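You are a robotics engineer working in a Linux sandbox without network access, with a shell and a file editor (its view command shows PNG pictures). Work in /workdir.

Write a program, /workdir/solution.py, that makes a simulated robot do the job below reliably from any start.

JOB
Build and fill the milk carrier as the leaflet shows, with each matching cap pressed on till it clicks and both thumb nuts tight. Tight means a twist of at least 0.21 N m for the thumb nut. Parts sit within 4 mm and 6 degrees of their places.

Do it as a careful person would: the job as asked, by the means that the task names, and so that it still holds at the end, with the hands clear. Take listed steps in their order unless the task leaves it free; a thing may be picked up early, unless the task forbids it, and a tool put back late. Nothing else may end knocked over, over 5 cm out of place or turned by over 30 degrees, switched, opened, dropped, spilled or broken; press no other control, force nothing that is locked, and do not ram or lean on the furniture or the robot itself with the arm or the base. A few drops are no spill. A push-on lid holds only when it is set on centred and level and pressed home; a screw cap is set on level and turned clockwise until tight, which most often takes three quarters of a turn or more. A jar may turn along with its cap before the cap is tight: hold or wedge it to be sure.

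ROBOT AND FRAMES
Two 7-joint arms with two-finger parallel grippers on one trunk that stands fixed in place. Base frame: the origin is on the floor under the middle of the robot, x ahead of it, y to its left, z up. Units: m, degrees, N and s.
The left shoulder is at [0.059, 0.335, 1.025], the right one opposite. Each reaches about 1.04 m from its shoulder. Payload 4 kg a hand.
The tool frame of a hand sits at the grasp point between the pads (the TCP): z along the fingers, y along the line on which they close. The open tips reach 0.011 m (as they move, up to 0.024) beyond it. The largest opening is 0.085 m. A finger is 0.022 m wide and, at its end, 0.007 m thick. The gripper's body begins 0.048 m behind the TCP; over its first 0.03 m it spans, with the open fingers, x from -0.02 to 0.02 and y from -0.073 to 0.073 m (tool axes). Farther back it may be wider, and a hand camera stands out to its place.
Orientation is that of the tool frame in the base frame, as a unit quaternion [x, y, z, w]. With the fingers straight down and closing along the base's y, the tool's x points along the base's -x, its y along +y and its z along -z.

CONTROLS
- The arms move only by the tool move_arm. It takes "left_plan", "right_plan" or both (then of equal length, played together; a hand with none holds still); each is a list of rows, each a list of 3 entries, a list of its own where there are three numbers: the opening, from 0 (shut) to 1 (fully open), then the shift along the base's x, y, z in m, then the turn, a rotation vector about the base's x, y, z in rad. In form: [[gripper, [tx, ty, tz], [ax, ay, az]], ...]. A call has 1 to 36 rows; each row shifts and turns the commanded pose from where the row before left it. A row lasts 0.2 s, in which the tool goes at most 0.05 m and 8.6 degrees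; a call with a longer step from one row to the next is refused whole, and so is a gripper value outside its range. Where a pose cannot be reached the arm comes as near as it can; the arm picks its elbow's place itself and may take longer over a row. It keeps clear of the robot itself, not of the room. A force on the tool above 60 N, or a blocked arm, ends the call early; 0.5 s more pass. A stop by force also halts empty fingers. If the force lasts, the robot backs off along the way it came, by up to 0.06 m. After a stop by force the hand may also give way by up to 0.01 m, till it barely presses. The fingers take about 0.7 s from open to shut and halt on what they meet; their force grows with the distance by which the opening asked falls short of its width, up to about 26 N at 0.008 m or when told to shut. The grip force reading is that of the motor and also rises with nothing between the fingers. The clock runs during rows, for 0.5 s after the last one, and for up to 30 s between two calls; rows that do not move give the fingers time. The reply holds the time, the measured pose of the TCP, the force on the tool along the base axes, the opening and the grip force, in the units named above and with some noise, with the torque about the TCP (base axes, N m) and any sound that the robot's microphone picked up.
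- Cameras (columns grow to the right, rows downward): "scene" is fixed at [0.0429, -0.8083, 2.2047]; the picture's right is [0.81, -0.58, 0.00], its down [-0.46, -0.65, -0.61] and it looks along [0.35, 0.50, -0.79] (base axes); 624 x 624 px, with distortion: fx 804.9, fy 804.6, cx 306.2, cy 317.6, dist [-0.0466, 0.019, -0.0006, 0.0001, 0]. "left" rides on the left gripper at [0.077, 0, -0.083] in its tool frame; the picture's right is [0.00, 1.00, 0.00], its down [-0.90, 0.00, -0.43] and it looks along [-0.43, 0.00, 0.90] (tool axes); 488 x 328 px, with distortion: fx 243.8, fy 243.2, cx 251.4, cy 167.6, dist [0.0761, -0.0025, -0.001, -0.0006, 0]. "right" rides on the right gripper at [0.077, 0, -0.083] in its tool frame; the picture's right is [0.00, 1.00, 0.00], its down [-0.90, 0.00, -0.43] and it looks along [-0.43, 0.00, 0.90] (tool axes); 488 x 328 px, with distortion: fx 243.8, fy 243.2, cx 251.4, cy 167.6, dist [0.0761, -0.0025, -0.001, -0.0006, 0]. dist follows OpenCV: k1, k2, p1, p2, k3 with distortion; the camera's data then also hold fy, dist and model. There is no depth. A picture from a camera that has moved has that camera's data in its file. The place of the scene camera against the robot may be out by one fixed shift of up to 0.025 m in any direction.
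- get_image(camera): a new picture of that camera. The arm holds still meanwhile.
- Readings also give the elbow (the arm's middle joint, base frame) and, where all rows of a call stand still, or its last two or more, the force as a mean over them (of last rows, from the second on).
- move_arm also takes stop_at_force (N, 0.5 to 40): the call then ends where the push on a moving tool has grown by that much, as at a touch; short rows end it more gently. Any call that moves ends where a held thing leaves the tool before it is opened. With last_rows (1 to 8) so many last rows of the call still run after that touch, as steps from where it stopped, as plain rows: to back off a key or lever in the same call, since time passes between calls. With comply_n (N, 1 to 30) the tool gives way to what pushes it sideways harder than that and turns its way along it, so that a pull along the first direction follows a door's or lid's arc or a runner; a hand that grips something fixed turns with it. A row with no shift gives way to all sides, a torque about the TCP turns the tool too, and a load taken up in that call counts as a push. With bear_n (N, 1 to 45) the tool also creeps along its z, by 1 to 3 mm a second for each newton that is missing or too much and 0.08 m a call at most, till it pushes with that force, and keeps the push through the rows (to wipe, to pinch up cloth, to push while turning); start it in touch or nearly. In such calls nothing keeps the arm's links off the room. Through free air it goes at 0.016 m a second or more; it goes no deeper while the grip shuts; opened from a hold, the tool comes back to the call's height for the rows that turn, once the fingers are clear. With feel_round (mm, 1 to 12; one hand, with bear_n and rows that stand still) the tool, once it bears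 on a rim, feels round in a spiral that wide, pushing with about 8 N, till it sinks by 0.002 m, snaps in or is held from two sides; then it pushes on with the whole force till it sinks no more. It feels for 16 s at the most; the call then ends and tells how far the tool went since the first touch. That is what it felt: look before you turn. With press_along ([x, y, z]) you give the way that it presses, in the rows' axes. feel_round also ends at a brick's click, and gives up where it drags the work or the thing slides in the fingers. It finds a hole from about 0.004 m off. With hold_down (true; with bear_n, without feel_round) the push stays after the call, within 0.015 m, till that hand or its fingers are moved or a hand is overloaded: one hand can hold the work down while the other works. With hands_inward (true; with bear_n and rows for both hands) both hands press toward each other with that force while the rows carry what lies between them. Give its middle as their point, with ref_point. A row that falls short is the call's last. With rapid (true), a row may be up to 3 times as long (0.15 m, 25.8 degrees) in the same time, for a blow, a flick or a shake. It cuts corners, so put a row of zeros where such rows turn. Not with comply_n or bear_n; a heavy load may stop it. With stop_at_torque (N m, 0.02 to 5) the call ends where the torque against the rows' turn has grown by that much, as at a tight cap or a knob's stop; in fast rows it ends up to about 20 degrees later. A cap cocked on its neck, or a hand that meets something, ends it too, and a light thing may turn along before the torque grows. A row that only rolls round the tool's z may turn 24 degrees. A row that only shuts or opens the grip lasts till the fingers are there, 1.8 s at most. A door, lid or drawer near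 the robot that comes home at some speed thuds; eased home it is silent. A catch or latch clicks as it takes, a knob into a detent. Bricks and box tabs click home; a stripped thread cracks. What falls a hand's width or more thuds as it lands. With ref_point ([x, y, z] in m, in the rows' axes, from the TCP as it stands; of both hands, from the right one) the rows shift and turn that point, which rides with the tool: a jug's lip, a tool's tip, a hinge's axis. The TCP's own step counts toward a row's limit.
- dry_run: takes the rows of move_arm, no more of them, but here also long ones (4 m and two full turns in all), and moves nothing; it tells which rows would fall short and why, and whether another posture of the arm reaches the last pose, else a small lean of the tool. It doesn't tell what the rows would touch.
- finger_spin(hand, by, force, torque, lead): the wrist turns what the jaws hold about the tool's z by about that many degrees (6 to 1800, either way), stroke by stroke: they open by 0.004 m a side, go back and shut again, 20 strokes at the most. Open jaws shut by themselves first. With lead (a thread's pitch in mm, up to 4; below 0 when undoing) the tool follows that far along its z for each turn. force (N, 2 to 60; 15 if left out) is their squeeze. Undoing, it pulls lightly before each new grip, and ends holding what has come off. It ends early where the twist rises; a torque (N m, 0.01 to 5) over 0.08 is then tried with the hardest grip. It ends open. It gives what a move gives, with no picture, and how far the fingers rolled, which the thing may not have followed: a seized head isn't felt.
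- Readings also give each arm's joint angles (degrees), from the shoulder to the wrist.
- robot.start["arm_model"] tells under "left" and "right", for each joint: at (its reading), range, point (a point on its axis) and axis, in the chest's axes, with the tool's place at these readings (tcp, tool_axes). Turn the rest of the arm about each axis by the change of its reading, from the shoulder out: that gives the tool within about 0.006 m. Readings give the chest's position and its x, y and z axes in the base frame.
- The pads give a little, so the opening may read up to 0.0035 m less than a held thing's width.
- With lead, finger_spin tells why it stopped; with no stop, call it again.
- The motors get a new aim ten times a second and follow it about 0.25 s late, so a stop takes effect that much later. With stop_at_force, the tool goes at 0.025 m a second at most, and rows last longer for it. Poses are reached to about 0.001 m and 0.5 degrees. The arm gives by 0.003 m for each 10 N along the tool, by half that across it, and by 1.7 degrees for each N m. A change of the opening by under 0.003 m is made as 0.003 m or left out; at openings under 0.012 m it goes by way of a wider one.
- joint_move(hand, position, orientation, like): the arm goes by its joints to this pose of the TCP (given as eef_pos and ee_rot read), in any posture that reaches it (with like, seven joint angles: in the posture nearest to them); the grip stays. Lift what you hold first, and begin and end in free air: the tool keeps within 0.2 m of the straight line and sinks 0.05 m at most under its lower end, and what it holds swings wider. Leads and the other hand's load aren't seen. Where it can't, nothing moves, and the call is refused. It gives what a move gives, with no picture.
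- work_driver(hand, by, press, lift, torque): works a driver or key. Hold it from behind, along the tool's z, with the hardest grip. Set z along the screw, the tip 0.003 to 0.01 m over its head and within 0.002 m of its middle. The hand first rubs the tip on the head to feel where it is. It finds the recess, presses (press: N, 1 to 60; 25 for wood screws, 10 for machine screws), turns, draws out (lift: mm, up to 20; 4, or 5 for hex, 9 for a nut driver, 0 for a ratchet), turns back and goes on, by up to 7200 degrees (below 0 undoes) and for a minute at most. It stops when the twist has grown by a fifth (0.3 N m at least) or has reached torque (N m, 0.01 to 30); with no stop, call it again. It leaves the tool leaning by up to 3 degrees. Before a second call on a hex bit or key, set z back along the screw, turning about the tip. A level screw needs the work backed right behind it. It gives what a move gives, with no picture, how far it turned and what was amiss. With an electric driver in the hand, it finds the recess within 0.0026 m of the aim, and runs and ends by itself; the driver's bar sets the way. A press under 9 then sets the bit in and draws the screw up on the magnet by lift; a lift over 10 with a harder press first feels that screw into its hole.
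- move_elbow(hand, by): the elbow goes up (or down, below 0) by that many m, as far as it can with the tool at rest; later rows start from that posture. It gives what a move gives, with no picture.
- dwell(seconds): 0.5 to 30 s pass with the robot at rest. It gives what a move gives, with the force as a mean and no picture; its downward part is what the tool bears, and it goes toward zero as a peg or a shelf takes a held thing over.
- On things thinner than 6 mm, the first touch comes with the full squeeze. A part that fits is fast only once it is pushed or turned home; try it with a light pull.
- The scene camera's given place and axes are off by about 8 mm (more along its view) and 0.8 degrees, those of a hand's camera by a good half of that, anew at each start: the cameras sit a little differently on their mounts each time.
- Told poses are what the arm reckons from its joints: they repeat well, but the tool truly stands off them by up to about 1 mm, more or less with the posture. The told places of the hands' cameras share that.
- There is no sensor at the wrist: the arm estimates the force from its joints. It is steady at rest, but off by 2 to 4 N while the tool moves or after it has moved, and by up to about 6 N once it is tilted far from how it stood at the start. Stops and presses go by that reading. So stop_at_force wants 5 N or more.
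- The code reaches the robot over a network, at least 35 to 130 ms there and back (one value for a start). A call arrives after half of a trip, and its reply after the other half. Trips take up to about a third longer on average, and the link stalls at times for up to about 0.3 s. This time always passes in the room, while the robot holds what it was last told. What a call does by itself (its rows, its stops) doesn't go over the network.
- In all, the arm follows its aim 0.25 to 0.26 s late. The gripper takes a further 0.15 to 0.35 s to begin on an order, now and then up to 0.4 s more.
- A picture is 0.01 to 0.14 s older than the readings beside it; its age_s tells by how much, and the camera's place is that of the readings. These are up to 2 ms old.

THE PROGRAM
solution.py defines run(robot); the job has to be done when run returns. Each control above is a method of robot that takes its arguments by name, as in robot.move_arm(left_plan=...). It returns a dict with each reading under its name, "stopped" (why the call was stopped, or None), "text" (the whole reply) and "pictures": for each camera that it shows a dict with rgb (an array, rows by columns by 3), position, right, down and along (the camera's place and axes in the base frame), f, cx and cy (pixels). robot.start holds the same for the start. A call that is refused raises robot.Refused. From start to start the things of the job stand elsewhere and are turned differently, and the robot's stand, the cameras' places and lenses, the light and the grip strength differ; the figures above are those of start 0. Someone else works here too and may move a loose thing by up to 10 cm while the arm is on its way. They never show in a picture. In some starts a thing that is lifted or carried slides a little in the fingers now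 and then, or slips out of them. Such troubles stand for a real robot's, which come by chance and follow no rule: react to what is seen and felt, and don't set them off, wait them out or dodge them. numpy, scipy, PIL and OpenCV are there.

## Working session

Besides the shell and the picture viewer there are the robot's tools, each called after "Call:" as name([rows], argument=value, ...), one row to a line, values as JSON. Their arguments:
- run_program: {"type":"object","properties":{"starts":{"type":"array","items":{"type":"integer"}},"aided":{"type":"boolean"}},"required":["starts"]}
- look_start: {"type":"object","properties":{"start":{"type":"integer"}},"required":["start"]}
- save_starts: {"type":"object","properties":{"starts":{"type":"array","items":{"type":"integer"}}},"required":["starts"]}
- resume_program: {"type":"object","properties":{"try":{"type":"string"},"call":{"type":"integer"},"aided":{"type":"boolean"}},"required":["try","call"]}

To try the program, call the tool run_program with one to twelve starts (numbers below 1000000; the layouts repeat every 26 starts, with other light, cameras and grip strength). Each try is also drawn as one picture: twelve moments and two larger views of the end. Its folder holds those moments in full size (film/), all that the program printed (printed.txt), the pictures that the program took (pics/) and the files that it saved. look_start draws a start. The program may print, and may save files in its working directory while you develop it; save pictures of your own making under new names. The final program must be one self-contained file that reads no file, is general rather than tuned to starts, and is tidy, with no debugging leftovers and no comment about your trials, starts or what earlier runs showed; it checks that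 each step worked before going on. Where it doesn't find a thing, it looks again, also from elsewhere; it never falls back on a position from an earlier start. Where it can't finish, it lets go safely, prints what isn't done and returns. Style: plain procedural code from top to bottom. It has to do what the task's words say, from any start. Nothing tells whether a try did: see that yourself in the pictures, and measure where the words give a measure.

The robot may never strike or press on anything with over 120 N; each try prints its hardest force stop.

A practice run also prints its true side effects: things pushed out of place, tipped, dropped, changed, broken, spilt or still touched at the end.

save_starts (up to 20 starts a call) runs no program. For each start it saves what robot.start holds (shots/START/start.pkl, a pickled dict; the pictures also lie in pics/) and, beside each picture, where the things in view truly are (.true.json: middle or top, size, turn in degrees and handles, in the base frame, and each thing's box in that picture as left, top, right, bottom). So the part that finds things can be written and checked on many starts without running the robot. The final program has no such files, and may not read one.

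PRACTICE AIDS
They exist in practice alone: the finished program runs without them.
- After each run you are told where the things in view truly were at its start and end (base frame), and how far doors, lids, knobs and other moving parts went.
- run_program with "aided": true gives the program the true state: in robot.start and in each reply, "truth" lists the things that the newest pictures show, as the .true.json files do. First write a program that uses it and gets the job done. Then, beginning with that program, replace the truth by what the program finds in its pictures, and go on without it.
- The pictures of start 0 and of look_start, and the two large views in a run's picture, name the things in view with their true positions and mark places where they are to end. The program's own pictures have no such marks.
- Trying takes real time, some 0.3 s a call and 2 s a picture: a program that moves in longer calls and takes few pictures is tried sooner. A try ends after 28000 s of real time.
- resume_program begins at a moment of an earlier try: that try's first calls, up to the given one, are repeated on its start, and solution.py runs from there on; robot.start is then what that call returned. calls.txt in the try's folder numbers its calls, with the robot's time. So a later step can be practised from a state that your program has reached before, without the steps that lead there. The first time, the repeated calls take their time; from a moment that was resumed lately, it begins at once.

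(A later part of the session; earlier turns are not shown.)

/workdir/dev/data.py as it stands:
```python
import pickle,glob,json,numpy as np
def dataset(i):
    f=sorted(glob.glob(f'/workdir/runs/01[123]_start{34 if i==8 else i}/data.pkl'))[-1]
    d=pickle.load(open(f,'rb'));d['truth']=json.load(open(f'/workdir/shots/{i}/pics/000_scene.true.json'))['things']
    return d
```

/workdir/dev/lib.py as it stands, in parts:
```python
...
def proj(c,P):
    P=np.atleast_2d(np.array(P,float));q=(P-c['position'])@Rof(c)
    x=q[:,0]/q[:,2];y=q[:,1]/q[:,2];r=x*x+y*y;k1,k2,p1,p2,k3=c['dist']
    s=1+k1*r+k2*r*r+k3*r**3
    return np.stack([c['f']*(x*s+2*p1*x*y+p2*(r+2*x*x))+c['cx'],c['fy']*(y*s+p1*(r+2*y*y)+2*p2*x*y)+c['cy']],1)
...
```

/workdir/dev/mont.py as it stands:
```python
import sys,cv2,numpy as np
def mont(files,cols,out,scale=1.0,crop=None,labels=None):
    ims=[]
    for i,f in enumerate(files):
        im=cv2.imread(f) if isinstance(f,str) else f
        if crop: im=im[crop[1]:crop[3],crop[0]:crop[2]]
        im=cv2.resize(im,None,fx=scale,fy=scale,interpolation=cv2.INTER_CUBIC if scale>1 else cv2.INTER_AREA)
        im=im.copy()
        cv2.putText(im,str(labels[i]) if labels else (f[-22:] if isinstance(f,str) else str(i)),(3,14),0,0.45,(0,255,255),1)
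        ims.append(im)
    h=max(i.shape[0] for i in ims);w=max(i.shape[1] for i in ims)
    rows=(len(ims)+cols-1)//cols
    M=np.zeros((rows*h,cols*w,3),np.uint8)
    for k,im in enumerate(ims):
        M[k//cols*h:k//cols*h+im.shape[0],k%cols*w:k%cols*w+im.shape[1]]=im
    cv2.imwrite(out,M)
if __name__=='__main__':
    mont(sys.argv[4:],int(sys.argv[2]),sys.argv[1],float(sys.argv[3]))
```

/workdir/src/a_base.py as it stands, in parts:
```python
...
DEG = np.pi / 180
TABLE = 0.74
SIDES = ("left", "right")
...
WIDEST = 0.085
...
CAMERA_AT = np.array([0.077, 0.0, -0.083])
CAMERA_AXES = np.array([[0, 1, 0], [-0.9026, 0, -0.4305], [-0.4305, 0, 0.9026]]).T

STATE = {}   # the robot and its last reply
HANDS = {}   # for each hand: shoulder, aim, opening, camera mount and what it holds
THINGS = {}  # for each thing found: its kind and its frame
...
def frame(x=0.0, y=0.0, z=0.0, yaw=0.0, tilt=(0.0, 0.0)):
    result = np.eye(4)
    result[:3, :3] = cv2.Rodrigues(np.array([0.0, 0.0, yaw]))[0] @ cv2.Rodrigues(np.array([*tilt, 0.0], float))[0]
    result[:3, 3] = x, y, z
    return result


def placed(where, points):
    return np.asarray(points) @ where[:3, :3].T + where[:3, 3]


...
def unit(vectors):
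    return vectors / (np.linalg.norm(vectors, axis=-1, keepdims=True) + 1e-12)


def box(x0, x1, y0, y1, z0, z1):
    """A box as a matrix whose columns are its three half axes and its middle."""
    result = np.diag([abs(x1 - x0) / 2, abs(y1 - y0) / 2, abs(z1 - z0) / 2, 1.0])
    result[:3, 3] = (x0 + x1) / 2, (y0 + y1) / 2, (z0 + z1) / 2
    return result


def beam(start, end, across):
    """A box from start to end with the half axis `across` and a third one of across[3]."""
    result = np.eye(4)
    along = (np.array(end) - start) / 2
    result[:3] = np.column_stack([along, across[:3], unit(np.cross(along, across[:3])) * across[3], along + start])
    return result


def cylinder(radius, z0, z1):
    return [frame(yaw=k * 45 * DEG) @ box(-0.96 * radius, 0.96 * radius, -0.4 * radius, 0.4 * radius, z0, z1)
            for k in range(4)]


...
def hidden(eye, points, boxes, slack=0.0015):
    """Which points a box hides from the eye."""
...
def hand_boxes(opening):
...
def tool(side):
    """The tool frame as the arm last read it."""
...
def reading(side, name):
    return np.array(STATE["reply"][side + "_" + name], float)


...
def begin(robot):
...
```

View /tmp/m.png

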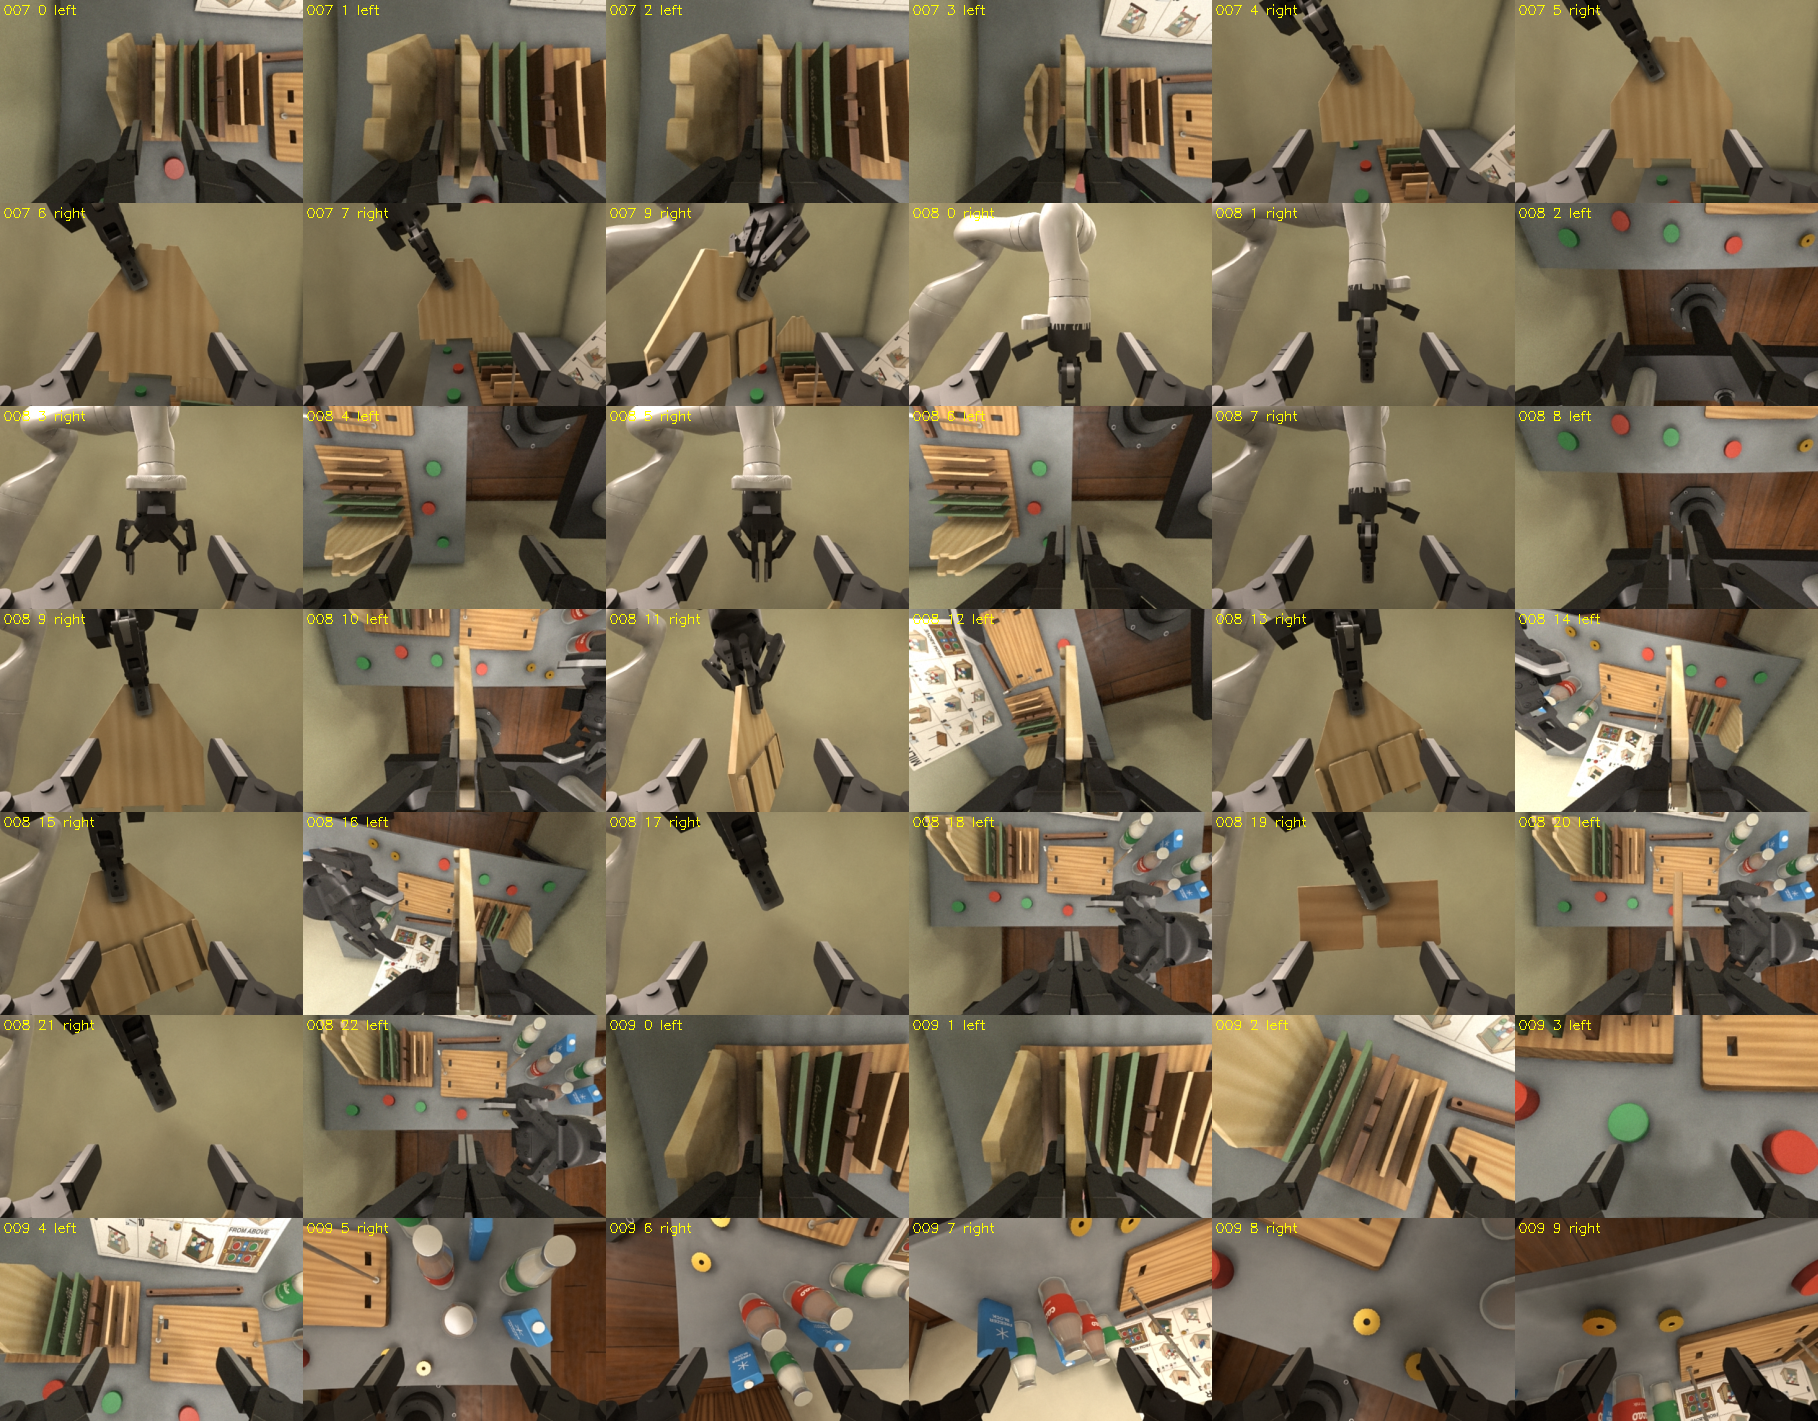

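```bash
cd /workdir; cat > dev/c2.py <<'E'
import sys;sys.path.insert(0,'/workdir/dev')
from lib import *;from data import *
from collections import defaultdict
V=defaultdict(list);AX=[]
for i in range(26):
    d=dataset(i);out=[]
    for c in d['shots']:
        if c['cam']=='scene':continue
        AX.append(Rot.from_quat(c['quat']).inv().apply(np.array([c['right'],c['down'],c['along']])))
        if c['tag']!='survey':continue
        L=np.log(cv2.GaussianBlur(c['rgb'],(0,0),1).astype(float)+4);F=np.dstack([L[...,0]-L[...,1],L[...,1]-L[...,2],L[...,1]])
        m=(np.abs(F[...,0]-.02)<.13)&(np.abs(F[...,1]-.05)<.13)&(F[...,2]>np.log(55))&(F[...,2]<np.log(165));m[200:]=0
        g=np.median(F[m],0);out.append(f"{c['cam'][0]} {g[0]:.2f} {g[1]:.2f} {np.exp(g[2]):.0f}")
        F=F-g
        def add(k,p):
            u,v=proj(c,p)[0]
            if 5<u<483 and 5<v<200: V[k].append(F[int(v+.5),int(u+.5)])
        for t in d['truth']:
            p=np.array(t['centre']);n=t['name']
            if 'floor' in n: add('floor',[p[0],p[1],.756])
            if 'bottle' in n: add('seal',[p[0],p[1],.88]);add(n[:5]+'label',[p[0],p[1],.775]);add(n[:5]+'milk',[p[0],p[1],.82])
            if 'block' in n: add('block',[p[0],p[1],.80])
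            if 'bar' in n: add('bar',[p[0],p[1],.756])
            if 'side' in n: add('side',[p[0],p[1],.80])
            if 'end' in n: add('end',[p[0],p[1],.87])
        fl=[t for t in d['truth'] if 'floor' in t['name']][0]
    if i%3==0:print(i,out)
for k,v in V.items(): v=np.array(v);print(k,len(v),*[np.percentile(v[:,j],[3,20,50,80,97]).round(2) for j in range(3)])
print(np.mean(AX,0))
E
python dev/c2.py
```

```text
0 ['l 0.01 0.09 92', 'l 0.02 0.07 103', 'r 0.05 0.10 128', 'r 0.05 0.10 122']
3 ['l 0.01 0.09 97', 'l 0.01 0.08 104', 'r 0.01 0.07 95', 'r 0.01 0.06 102']
6 ['l 0.00 0.11 87', 'l 0.00 0.10 93', 'r 0.06 0.14 97', 'r 0.06 0.14 103']
9 ['l -0.09 0.16 110', 'l -0.04 0.06 95', 'r 0.00 0.04 106', 'r 0.00 0.04 127']
12 ['r 0.01 0.11 98', 'r 0.01 0.10 99', 'r 0.01 0.10 100', 'r 0.02 0.09 106']
15 ['l 0.01 0.11 119', 'l 0.00 0.10 125', 'l 0.01 0.10 121']
18 ['l 0.01 0.03 102', 'l 0.01 0.03 110', 'r -0.02 0.01 101', 'r -0.02 0.01 117']
21 ['l -0.01 0.09 96', 'l -0.01 0.07 111', 'r -0.01 0.06 120', 'r -0.01 0.05 121']
24 ['l 0.05 0.08 124', 'l 0.05 0.07 138', 'r 0.02 0.07 143', 'r 0.02 0.06 143']
floor 103 [0.18 0.25 0.26 0.27 0.29] [0.2  0.31 0.34 0.36 0.38] [-0.1   0.13  0.22  0.27  0.4 ]
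end 95 [0.12 0.14 0.16 0.17 0.18] [0.21 0.26 0.31 0.34 0.38] [-0.41 -0.2   0.14  0.28  0.49]
side 104 [-0.16 -0.13 -0.1  -0.03  0.07] [0.17 0.2  0.25 0.35 0.41] [-1.03 -0.79 -0.33  0.05  0.2 ]
bar 94 [0.04 0.27 0.3  0.31 0.33] [-0.01  0.18  0.21  0.23  0.25] [-0.69 -0.32 -0.2  -0.12 -0.01]
cacaolabel 80 [0.03 0.16 0.21 0.61 1.11] [0.02 0.09 0.12 0.19 0.35] [-0.96 -0.62 -0.29 -0.05  0.5 ]
cacaomilk 76 [-0.02  0.05  0.18  0.2   0.22] [-0.04  0.05  0.11  0.14  0.17] [-0.45 -0.26 -0.05  0.33  0.71]
seal 121 [-0.05  0.    0.03  0.04  0.05] [-0.07 -0.03  0.03  0.06  0.08] [0.17 0.35 0.47 0.66 0.81]
plainlabel 71 [-0.77 -0.62 -0.07  0.03  0.05] [-0.    0.07  0.16  0.48  0.53] [-0.36 -0.16  0.11  0.43  0.57]
plainmilk 69 [-0.03  0.03  0.04  0.04  0.05] [-0.02  0.05  0.07  0.09  0.11] [0.05 0.32 0.45 0.56 0.65]
block 41 [-0.66 -0.6  -0.56 -0.38 -0.01] [-0.4  -0.37 -0.34 -0.25 -0.03] [-0.31 -0.13  0.1   0.3   0.7 ]
[[ 0.0001  1.      0.0002]
 [-0.9027  0.0001 -0.4303]
 [-0.4303 -0.0001  0.9027]]
```

```bash
cd /workdir; sed -i 's/\[-0.9026, 0, -0.4305\], \[-0.4305, 0, 0.9026\]/[-0.9027, 0, -0.4303], [-0.4303, 0, 0.9027]/' src/a_base.py
cat > src/b_models.py <<'E'

# ---------------------------------------------------------------- the things

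# Each colour is a range of log(red / green), log(green / blue) and log brightness, against the table's grey.
COLOURS = {"grey": (-0.07, 0.07, -0.09, 0.09, -1.0, 0.55), "white": (-0.08, 0.1, -0.1, 0.15, 0.12, 9),
           "wood": (0.1, 0.36, 0.2, 0.5, -0.9, 9), "brown": (0.18, 0.45, 0.05, 0.3, -1.2, 0.3),
           "red": (0.4, 9, -0.15, 0.3, -1.5, 9), "green": (-9, -0.2, 0.12, 9, -1.2, 9),
           "olive": (-0.3, -0.03, 0.1, 0.5, -1.3, 0.5), "blue": (-9, -0.22, -9, -0.1, -1.2, 9),
           "yellow": (-0.1, 0.42, 0.55, 9, -0.6, 9), "cream": (-0.15, 0.3, 0.25, 9, 0.35, 9),
           "dark": (-9, 9, -9, 9, -9, -0.35)}
ANY = 2 ** len(COLOURS) - 1


def colours(*names):
    return sum(2 ** list(COLOURS).index(name) for name in names)


def circle(radius, x=0.0, y=0.0, count=24):
    angles = np.arange(count) * 2 * np.pi / count
    return np.column_stack([x + radius * np.cos(angles), y + radius * np.sin(angles)])


def oblong(half_x, half_y, x=0.0, y=0.0, corner=0.0):
    cut = [(half_x, half_y - corner), (half_x - corner, half_y)] if corner else [(half_x, half_y)]
    half = np.array(cut + [(-a, b) for a, b in cut[::-1]])
    return np.vstack([half, -half]) + [x, y]


def prism(outline, low, high, upright=False, ends=(0, 1), sides=True, spacing=0.004, shortest=0.0):
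    """Points on the edges of a prism over a counter-clockwise outline; an upright one lies in the x-z plane.

    Each row holds the point, the edge's direction, the normals of its two faces and their widths.
    """
    outline = np.column_stack([outline, np.zeros(len(outline))])
    steps = np.roll(outline, -1, 0) - outline
    lengths, up = np.linalg.norm(steps, axis=1), np.array([0, 0, 1.0])
    normals = np.cross(unit(steps), up)
    lines = []
    for i, start in enumerate(outline):
        if lengths[i] > shortest:
            lines += [(start + up * (low, high)[end], steps[i], up * (2 * end - 1), normals[i],
                       np.ptp(outline @ normals[i]), high - low) for end in ends]
        if sides:
            lines.append((start + up * low, up * (high - low), normals[i - 1], normals[i], lengths[i - 1], lengths[i]))
    rows = []
    for start, step, first, second, *widths in lines:
        count = max(1, int(np.linalg.norm(step) / spacing))
        rows += [[*(start + step * (k + 0.5) / count), *unit(step), *first, *second, *widths] for k in range(count)]
    rows = np.array(rows)
    if upright:
        rows[:, :12] = (rows[:, :12].reshape(-1, 4, 3)[:, :, [0, 2, 1]] * [1, -1, 1]).reshape(-1, 12)
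    return rows


def probes(*groups):
    """Points with the colours expected there, from (colours, points in plan, height); each group counts alike."""
    return np.array([[x, y, z, tint, 1 / len(plan) / len(groups)] for tint, plan, z in groups for x, y in plan])


def kind(boxes, edges, samples=None, height=TABLE, symmetry=0):
    """`symmetry` is the turn after which the thing looks the same, 0 for round things."""
    edges = np.vstack(edges)
    return {"boxes": np.array(boxes), "edges": edges, "probes": samples, "height": height, "symmetry": symmetry,
            "radius": np.linalg.norm(edges[:, :2], axis=1).max()}


def board(length, thickness, height):
    return kind([box(-length / 2, length / 2, -thickness / 2, thickness / 2, 0, height)],
                [prism(oblong(length / 2, thickness / 2), 0, height, spacing=0.003)], symmetry=np.pi)


def end_board():
    half = [(0.083, 0), (0.083, 0.077), (0.0245, 0.164), (0.009, 0.164), (0.009, 0.158)]
    boxes = [box(-0.083, 0.083, -0.005, 0.005, 0, 0.077), box(-0.0245, 0.0245, -0.005, 0.005, 0.077, 0.158)]
    edges = [prism(half + [(-x, z) for x, z in half[::-1]], -0.005, 0.005, True, spacing=0.003)]
    for s in (-1, 1):
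        boxes += [beam([s * 0.0623, 0, 0.063], [s * 0.0038, 0, 0.15], [0, 0.005, 0, 0.025]),
                  box(s * 0.009, s * 0.0245, -0.005, 0.005, 0.158, 0.164), box(s * 0.0285, s * 0.0515, -0.005, 0.005, -0.014, 0),
                  box(s * 0.0065, s * 0.0643, 0.005, 0.011, 0, 0.07), box(s * 0.0737, s * 0.083, 0.005, 0.011, 0, 0.07)]
        edges += [prism(oblong(0.0264, 0.003, s * 0.0354, 0.008), 0, 0.07, ends=(1,), sides=False, shortest=0.01)]
    return kind(boxes, edges, symmetry=2 * np.pi)


def disc(radius, height, tint, hole=0.0):
    edges = [prism(circle(radius), 0, height)] + ([prism(circle(hole, count=8)[::-1], 0, height, ends=(1,), sides=False)] if hole else [])
    return kind(cylinder(radius, 0, height), edges,
                probes((tint, circle(0.65 * radius, count=8), height), (GREY, circle(radius + 0.016, count=12), 0.007)))


def bottle(label):
    return kind(cylinder(0.027, 0, 0.1) + cylinder(0.022, 0.1, 0.116) + cylinder(0.0165, 0.116, 0.14),
                [prism(circle(0.0165), 0.131, 0.14, ends=(1,)), prism(circle(0.027), 0.038, 0.08, spacing=0.006)],
                probes((WHITE, circle(0.011, count=6), 0.14), (colours(label), circle(0.014, count=6), 0.04),
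                       (GREY | WOOD, circle(0.045, count=8), 0)))


GREY, WHITE, WOOD = colours("grey"), colours("white"), colours("wood")
MORTISES = [(x, y) for x in (-0.04, 0.04) for y in (-0.091, 0.091)]
ROD, ROD_TOP = 0.108, 0.193
SHEET = frame(tilt=(0, 30 * DEG))
KINDS = {
    "floor": kind([box(-0.088, 0.088, -0.124, 0.124, -0.016, 0)]
                  + [box(-0.003, 0.003, y - 0.003, y + 0.003, 0, ROD_TOP) for y in (-ROD, ROD)],
                  [prism(oblong(0.088, 0.124, corner=0.01), -0.016, 0, ends=(1,), sides=False, shortest=0.02, spacing=0.005)]
                  + [prism(oblong(0.0125, 0.0056, *at)[::-1], -0.016, 0, ends=(1,), sides=False) for at in MORTISES],
                  probes((WOOD, np.vstack([[0, 0], oblong(0.078, 0.114, corner=0.05), oblong(0.078, 0.114)]), 0),
                         (ANY & ~WOOD, oblong(0.1, 0.136, corner=0.05), -0.008), (colours("dark"), MORTISES, 0)),
                  TABLE + 0.016, np.pi),
    "rack": kind([box(-0.1, 0.1, -0.089, 0.182, 0, 0.02)],
                 [prism(oblong(0.1, 0.1355, y=0.0465), 0, 0.02, ends=(1,), sides=False, spacing=0.006)],
                 probes((colours("olive"), [(x, y) for x in (0, -0.07, 0.07) for y in (0.036, 0.07)], 0.07),
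                        (WOOD, [(x, y) for x in (-0.02, 0.02) for y in (0.11, 0.158)], 0.17),
                        (WOOD, [(x, y) for x in (-0.092, 0.092) for y in (-0.08, -0.04, 0.02, 0.06)], 0.02),
                        (GREY, [(x, y) for x in (-0.118, 0.118) for y in (-0.07, 0, 0.06)] + [(-0.06, -0.1), (0.06, -0.1)], 0.01)),
                 symmetry=2 * np.pi),
    "table": kind([box(-0.4, 0.8, 0, 0.2, 0, 1.0), box(0, 0.8, -1.2, 0, -0.05, 0)],
                  [prism([(0, 0), (0, -0.9), (0.6, -0.9), (0.6, 0)], -0.001, 0, ends=(1,), sides=False, spacing=0.012)],
                  probes((GREY, [(0.025, -0.025), (0.15, -0.025), (0.3, -0.025), (0.45, -0.025)], 0),
                         (GREY, [(0.015, -0.1 * k) for k in range(1, 9)], 0),
                         (ANY & ~GREY, [(0.1 * k, 0.012) for k in range(5)], 0),
                         (ANY & ~GREY, [(-0.015, -0.1 * k) for k in range(1, 9)], 0)), symmetry=2 * np.pi),
    "leaflet": kind([SHEET @ box(0, 0.004, -0.21, 0.21, 0, 0.3)],
                    [prism([(0, 0.21), (0, -0.21), (0.001, -0.21), (0.001, 0.21)], 0, 0.001, ends=(1,), sides=False, shortest=0.1, spacing=0.008)],
                    probes((WHITE, [(0.007, 0.05 * k) for k in (0, -4, -3, -2, -1, 1, 2, 3, 4)], 0.012),
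                           (GREY, [(-0.012, 0.05 * k) for k in range(-4, 5)], 0),
                           (WHITE, [(0.03, -0.203), (0.03, 0.203)], 0.052), (GREY, [(0.02, -0.225), (0.02, 0.225)], 0.035)),
                    symmetry=2 * np.pi),
    "end board": end_board(),
    "long divider": board(0.171, 0.012, 0.06),
    "side board": board(0.171, 0.008, 0.07),
    "short divider": board(0.128, 0.006, 0.06),
    "block": kind([box(-0.027, 0.027, -0.013, 0.013, 0, 0.104)],
                  [prism(oblong(0.027, 0.013, corner=0.003), 0, 0.1, shortest=0.01), prism(circle(0.009, count=12), 0.1, 0.104, ends=(1,), sides=False)],
                  probes((colours("blue"), oblong(0.02, 0.007), 0.05), (colours("blue"), oblong(0.02, 0.007), 0.1), (WHITE, [(0, 0)], 0.104),
                         (ANY & ~colours("blue"), oblong(0.036, 0.022, corner=0.015), 0.11)), symmetry=np.pi),
    "red bottle": bottle("red"),
    "green bottle": bottle("green"),
    "red cap": disc(0.02, 0.015, colours("red")),
    "green cap": disc(0.02, 0.015, colours("green")),
    "nut": disc(0.014, 0.016, colours("yellow", "cream"), 0.0035),
    "bar": kind([box(-0.12, 0.12, -0.0085, 0.0085, 0, 0.016)],
                [prism(oblong(0.12, 0.0085), 0, 0.016)]
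                + [prism(circle(0.004, x, count=8)[::-1], 0, 0.016, ends=(1,), sides=False) for x in (-ROD, ROD)],
                probes((colours("brown"), [(0.023 * k, 0) for k in (0, -5, -4, -3, -2, -1, 1, 2, 3, 4, 5)], 0.014),
                       (GREY, [(x, y) for x in (-0.09, 0, 0.09) for y in (-0.022, 0.022)], 0.008),
                       (GREY, [(-0.132, 0), (0.132, 0)], 0.008)), symmetry=np.pi),
}
# The boards in the rack: name, kind and the place of each one's foot.
RACK = [("short divider 1", "short divider", -0.068, 0.005), ("short divider 2", "short divider", -0.036, 0.005),
        ("long divider", "long divider", 0.0, 0.005), ("side board 1", "side board", 0.036, 0.005),
        ("side board 2", "side board", 0.07, 0.005), ("end board 1", "end board", 0.11, 0.02), ("end board 2", "end board", 0.158, 0.02)]
LOOSE = {"block": 2, "red bottle": 2, "green bottle": 2, "bar": 1, "red cap": 2, "green cap": 2, "nut": 2}


def add_thing(name, of_kind, where):
    THINGS[name] = {"kind": of_kind, "at": where}


def model_of(name):
    return KINDS[THINGS[name]["kind"]]


def boxes_of(names):
    return np.concatenate([np.zeros((0, 4, 4))] + [THINGS[name]["at"] @ model_of(name)["boxes"] for name in names])

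E
cat > src/c_vision.py <<'E'

# ---------------------------------------------------------------- seeing

def make_view(camera, picture):
    view = {"camera": camera, "image": picture["rgb"].astype(np.float32), "told": np.eye(4), "hand": np.zeros((0, 4, 4)),
            "lens": (picture["f"], picture["fy"], picture["cx"], picture["cy"], *picture["dist"])}
    view["told"][:3] = np.column_stack([picture[key] for key in ("right", "down", "along", "position")])
    if camera in SIDES:
        view["tool"] = tool(camera)
        view["tool"][:3, :3] = view["told"][:3, :3] @ CAMERA_AXES.T
        view["told"][:3, 3] = placed(view["tool"], CAMERA_AT)
        view["hand"] = view["tool"] @ hand_boxes(float(np.clip(reading(camera, "opening"), 0, WIDEST)))[6:]
    return view


def snap(camera):
    return make_view(camera, STATE["robot"].get_image(camera=camera)["pictures"][camera])


def moved(where, twist):
    """The frame shifted and turned in its own axes."""
    step = np.eye(4)
    step[:3, :3], step[:3, 3] = cv2.Rodrigues(np.array(twist[3:], float))[0], twist[:3]
    return where @ step


def eye_of(view):
    return moved(view["told"], HANDS[view["camera"]]["mount"]) if view["camera"] in SIDES else view["told"]


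def project(view, points, eye=None):
    """The pixels of points, and whether they lie in the picture."""
    eye = eye_of(view) if eye is None else eye
    local = (points - eye[:3, 3]) @ eye[:3, :3]
    fx, fy, cx, cy, k1, k2, p1, p2, k3 = view["lens"]
    x, y = local[..., 0] / np.maximum(local[..., 2], 0.005), local[..., 1] / np.maximum(local[..., 2], 0.005)
    r = np.minimum(x * x + y * y, 3.0)
    scale = 1 + r * (k1 + r * (k2 + r * k3))
    u = fx * (x * scale + 2 * p1 * x * y + p2 * (r + 2 * x * x)) + cx
    v = fy * (y * scale + 2 * p2 * x * y + p1 * (r + 2 * y * y)) + cy
    rows, columns = view["image"].shape[:2]
    return np.stack([u, v], -1), (local[..., 2] > 0.02) & (u > 3) & (u < columns - 4) & (v > 3) & (v < rows - 4)


def tints(view):
    logs = np.log(cv2.GaussianBlur(view["image"], (0, 0), 0.8) + 4)
    return np.dstack([logs[..., 0] - logs[..., 1], logs[..., 1] - logs[..., 2], logs[..., 1]])


def table_grey(views):
    """The most common nearly neutral tint of middling brightness."""
    samples = np.vstack([tints(view)[::3, ::3].reshape(-1, 3) for view in views])
    samples = samples[(np.abs(samples - [0.02, 0.06, 4.65]) < [0.16, 0.16, 0.55]).all(1)]
    grey = np.median(samples, axis=0)
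    for width in (0.08, 0.05, 0.04):
        grey = np.median(samples[(np.abs(samples - grey)[:, :2] < width).all(1)], axis=0)
    return grey


def colour_map(view):
    """For each pixel, one bit for each colour that it may have; the top bit is set for all but grey."""
    if "colours" not in view:
        tint = tints(view) - STATE.get(view["camera"] + " grey", table_grey([view]))
        view["colours"] = sum(2 ** bit * (cv2.inRange(tint, np.array(span[::2], float), np.array(span[1::2], float)) > 0)
                              for bit, span in enumerate(COLOURS.values()))
    return view["colours"]


def cover_map(view, names):
    """For each pixel, the height of the tallest known thing or finger that it shows."""
    cover = np.zeros(view["image"].shape[:2], np.float32)
    boxes = np.concatenate([boxes_of(names), view["hand"]])
    corners = (boxes[:, None, :3] @ np.array(list(itertools.product((-1, 1), (-1, 1), (-1, 1), (1,))))[..., None])[..., 0]
    pixels, tops = np.clip(project(view, corners)[0], -2000, 2000), corners[..., 2].max(1)
    for i in np.argsort(tops):
        cv2.fillConvexPoly(cover, cv2.convexHull(pixels[i].round().astype(np.int32)), float(tops[i]))
    return cv2.dilate(cover, np.ones((5, 5), np.uint8))


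def movables(but=()):
    return [name for name in THINGS if name not in ("table", "leaflet", *but)]


def probe(views, covers, samples, spots):
    """How well the colours fit a thing at each of the spots (x, y, z, yaw), in each view, and how much of it shows."""
    cosine, sine = np.cos(spots[:, 3:]), np.sin(spots[:, 3:])
    points = spots[:, None, :3] + np.stack([cosine * samples[:, 0] - sine * samples[:, 1], sine * samples[:, 0] + cosine * samples[:, 1],
                                            0 * cosine + samples[:, 2]], -1)
    wanted = samples[:, 3].astype(int)
    barred = np.where(wanted > ANY // 2 + 1, ANY & ~wanted, 0)
    hits, shown = np.zeros(points.shape[:2]), np.zeros(points.shape[:2])
    for view, cover in zip(views, covers):
        pixels, inside = project(view, points)
        u, v = np.where(inside[..., None], pixels + 0.5, 0).astype(int).transpose(2, 0, 1)
        inside &= cover[v, u] < points[..., 2] + 0.001
        found = colour_map(view)[v, u]
        hits += inside & np.where(barred > 0, found & barred == 0, found & wanted > 0)
        shown += inside
    return hits, shown


def candidates(of_kind, views, middle, radius, but=(), step=0.005, yaws=None):
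    """Frames within the radius at which the colours fit this kind of thing, best first, with their scores."""
    model, covers = KINDS[of_kind], [cover_map(view, movables(but)) for view in views]
    samples = model["probes"]
    grid = np.mgrid[-radius:radius:step, -radius:radius:step].reshape(2, -1).T
    grid = grid[np.linalg.norm(grid, axis=1) < radius] + middle[:2]
    if yaws is None:
        yaws = np.arange(0, model["symmetry"] + 1e-9, min(step / model["radius"] * 1.5, 20 * DEG))[:-1] if model["symmetry"] else [0.0]
    spots, scores = [], []
    for yaw in yaws:
        trial = np.column_stack([grid, np.full(len(grid), model["height"]), np.full(len(grid), yaw)])
        hits, shown = probe(views, covers, samples[:3], trial)
        trial = trial[hits.sum(1) > 0.4 * shown.sum(1)]
        hits, shown = probe(views, covers, samples, trial)
        spots.append(trial)
        scores.append(((hits + 0.15) / (shown + 0.3)) @ samples[:, 4])
    spots, scores = np.vstack(spots), np.concatenate(scores)
    result = []
    while len(spots) and len(result) < 6:
        best = np.argmax(scores)
        result.append((frame(*spots[best]), scores[best]))
        keep = np.linalg.norm((spots - spots[best])[:, :2], axis=1) > 0.03
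        spots, scores = spots[keep], scores[keep]
    return result


def trace(view, name, span):
    """The points on a thing's edges that the view shows, their pixels and normals, and the contrast along each normal."""
    edges, where, eye = model_of(name)["edges"], THINGS[name]["at"], eye_of(view)
    points = placed(where, edges[:, :3])
    along, first, second = (edges[:, 3:12].reshape(-1, 3, 3) @ where[:3, :3].T).transpose(1, 0, 2)
    sight = eye[:3, 3] - points
    distance = np.linalg.norm(sight, axis=1)
    widths = np.column_stack([(first * sight).sum(1), (second * sight).sum(1)]) * edges[:, 12:] * view["lens"][0] / distance[:, None] ** 2
    outline = widths[:, 0] * widths[:, 1] < 0
    crease = (widths.min(1) > 2) & ((first * second).sum(1) < 0.87)
    pixels, inside = project(view, points)
    tangent = project(view, points + 0.001 * along)[0] - pixels
    keep = np.flatnonzero(inside & (outline | crease) & (np.linalg.norm(tangent, axis=1) > 0.3e-3 * view["lens"][0] / distance))
    if len(keep):
        keep = keep[~hidden(eye[:3, 3], points[keep], np.concatenate([boxes_of(movables([name])), view["hand"]]))]
    if len(keep):
        keep = keep[~hidden(eye[:3, 3], points[keep], boxes_of([name]), 0.006)]
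    if not len(keep):
        return None
    pixels, tangent = pixels[keep], unit(tangent[keep])
    normal = tangent[:, ::-1] * [-1, 1]
    half = int(4 * (np.clip(1.5 * span * view["lens"][0] / distance[keep].min(), 0, 45) + 4))
    line = pixels[:, None] + normal[:, None] * (np.arange(-half - 3, half + 4) / 4)[:, None]
    profile = sum(cv2.remap(view["image"], *(line + k * tangent[:, None]).astype(np.float32).transpose(2, 0, 1), cv2.INTER_CUBIC,
                            borderMode=cv2.BORDER_REPLICATE) for k in (-1, 0, 1)) / 3
    contrast = np.linalg.norm(profile[:, 6:] - profile[:, :-6], axis=2)
    level = cv2.blur(profile.mean(2), (25, 1))[:, 3:-3]
    return {"view": view, "points": edges[keep, :3], "pixels": pixels, "normal": normal, "contrast": contrast / (level + 30)}


def shifts(seen, where, eye=None):
    """How far along their normals the traced points lie, in pixels, with the thing at another frame."""
    return ((project(seen["view"], placed(where, seen["points"]), eye)[0] - seen["pixels"]) * seen["normal"]).sum(1)


def peaks(seen, near, width):
    """The place of the best edge within `width` pixels of `near` on each normal, and its weight."""
    contrast = seen["contrast"]
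    half, rows = contrast.shape[1] // 2, np.arange(len(contrast))
    away = (np.arange(-half + 1, half) / 4 - near[:, None]) / width
    top = (contrast[:, 1:-1] >= contrast[:, 2:]) & (contrast[:, 1:-1] > contrast[:, :-2]) & (np.abs(away) < 1)
    merit = top * contrast[:, 1:-1] * (1 - 0.7 * away ** 2)
    index = np.argmax(merit, axis=1) + 1
    before, peak, after = contrast[rows, index - 1], contrast[rows, index], contrast[rows, index + 1]
    place = (index - half + 0.5 * (before - after) / np.minimum(before - 2 * peak + after, -1e-9)) / 4
    weight = (merit.max(1) > 0) * np.clip((peak - 0.04) / 0.15, 0, 1)
    return np.where(weight > 0, place, near), weight


def on_table(name):
    """The ways in which a thing can move on the table, each scaled to move its edges by about one unit."""
    model = model_of(name)
    return np.diag([1, 1, 0, 0, 0, 1 / model["radius"]])[[0, 1, 5] if model["symmetry"] else [0, 1]]


def align(name, views, span, ways=None, stiffness=None):
    """Move a thing's model onto its edges in the views, by up to `span` in each of the ways.

    Returns the share of its edge points that lie on edges and the uncertainty of each way.
    """
    ways = on_table(name) if ways is None else ways
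    stiffness = np.full(len(ways), 0.3 / span) if stiffness is None else stiffness
    start, total = THINGS[name]["at"], np.zeros(len(ways))
    for coarse in (True, False):
        traces = [seen for seen in (trace(view, name, span if coarse else 0.001) for view in views) if seen]
        if not traces:
            return 0.0, np.full(len(ways), span)
        slopes = [np.column_stack([shifts(seen, moved(start, (total + 1e-4 * way) @ ways)) for way in np.eye(len(ways))]) / 1e-4 for seen in traces]
        slope, step = np.vstack(slopes), np.zeros(len(ways))
        if coarse:
            count = min(len(ways), 3)
            steps = int(np.clip(span * np.percentile(np.abs(slope[:, :count]).max(1), 80), 2, 11))
            grid = np.array(list(itertools.product(np.linspace(-span, span, 2 * steps + 1), repeat=count)), np.float32)
            merit = np.zeros(len(grid))
            for seen, part in zip(traces, slopes):
                few = slice(None, None, 1 + len(slope) // 500)
                contrast = np.tanh(seen["contrast"][few] / 0.25)
                index = np.clip(4 * grid @ part[few, :count].T.astype(np.float32) + contrast.shape[1] / 2, 0, contrast.shape[1] - 1)
                merit += contrast[np.arange(len(contrast)), index.astype(int)].sum(1)
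            step[:count] = grid[np.argmax(merit * (1 - 0.03 * (grid ** 2).sum(1) / span ** 2))]
        for width in (2.5, 2.0) if coarse else (1.5, 1.5):
            place, weight = np.hstack([peaks(seen, part @ step, width) for seen, part in zip(traces, slopes)])
            for _ in range(4):
                trust = weight / (1 + ((place - slope @ step) / (0.3 * width)) ** 2)
                normal = slope.T @ (slope * trust[:, None]) + np.diag(stiffness ** 2)
                step = np.linalg.solve(normal, slope.T @ (trust * place) - stiffness ** 2 * total)
        total = total + step
        THINGS[name]["at"] = moved(start, total @ ways)
    share = np.mean((weight > 0.3) * (np.abs(place - slope @ step) < 0.8)) * min(1, len(place) / 12)
    return share, 0.5 * np.sqrt(np.diag(np.linalg.inv(normal)))

E
cat > dev/vis.py <<'E'
import sys,time,glob,pickle;sys.path.insert(0,'/workdir/dev')
for f in sorted(glob.glob('/workdir/src/*.py')): exec(compile(open(f).read(),f,'exec'))
from data import dataset
from mont import mont
np.set_printoptions(precision=4,suppress=True,linewidth=170)
def setup(i):
    d=dataset(i)
    class R: start=d['start']
    begin(R);V=[]
    for c in d['shots']:
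        h=c['cam']
        if h!='scene': STATE['reply']={h+'_eef_pos':c['tcp'],h+'_ee_rot':c['quat'],h+'_opening':c['opening']}
        v=make_view(h,c);v['tag']=c['tag'];V.append(v)
    STATE['reply']=d['start']
    for h in SIDES: STATE[h+' grey']=table_grey([v for v in V if v['camera']==h])
    return d,V
PAL={'grey':(110,110,110),'white':(255,255,255),'wood':(90,150,210),'brown':(40,60,130),'red':(0,0,255),'green':(0,255,0),'olive':(60,120,60),'blue':(255,80,0),'yellow':(0,255,255),'cream':(200,255,255)}
def cmap(v):
    m=colour_map(v);o=np.zeros(m.shape+(3,),np.uint8)
    for k in ['white','grey','cream','brown','wood','olive','green','red','blue','yellow']: o[m&colours(k)>0]=PAL[k]
    return o
def overlay(v,names=None,z=2,crop=None):
    im=cv2.resize(np.clip(v['image'][:,:,::-1]*1.3,0,255).astype(np.uint8),None,fx=z,fy=z,interpolation=cv2.INTER_CUBIC)
    for n in names or THINGS:
        s=trace(v,n,0.001)
        if not s: continue
        pl,w=peaks(s,np.zeros(len(s['pixels'])),1.5)
        for p,a,b in zip(s['pixels'],pl,w):
            cv2.circle(im,tuple((((p+.5)*z-.5)*16).astype(int).tolist()),14,(0,255,0) if b>.3 and abs(a)<.8 else (255,0,255),-1,cv2.LINE_AA,4)
    return im if crop is None else im[crop[1]*z:crop[3]*z,crop[0]*z:crop[2]*z]
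E
python - <<'E'
exec(open('/workdir/dev/vis.py').read())
ims=[]
for i in (3,7,9,18):
    d,V=setup(i);ims+=[cmap(v) for v in V if v['tag']=='survey']
mont(ims,4,'/tmp/m.png',0.9)
E
```

```text
(no output)
```

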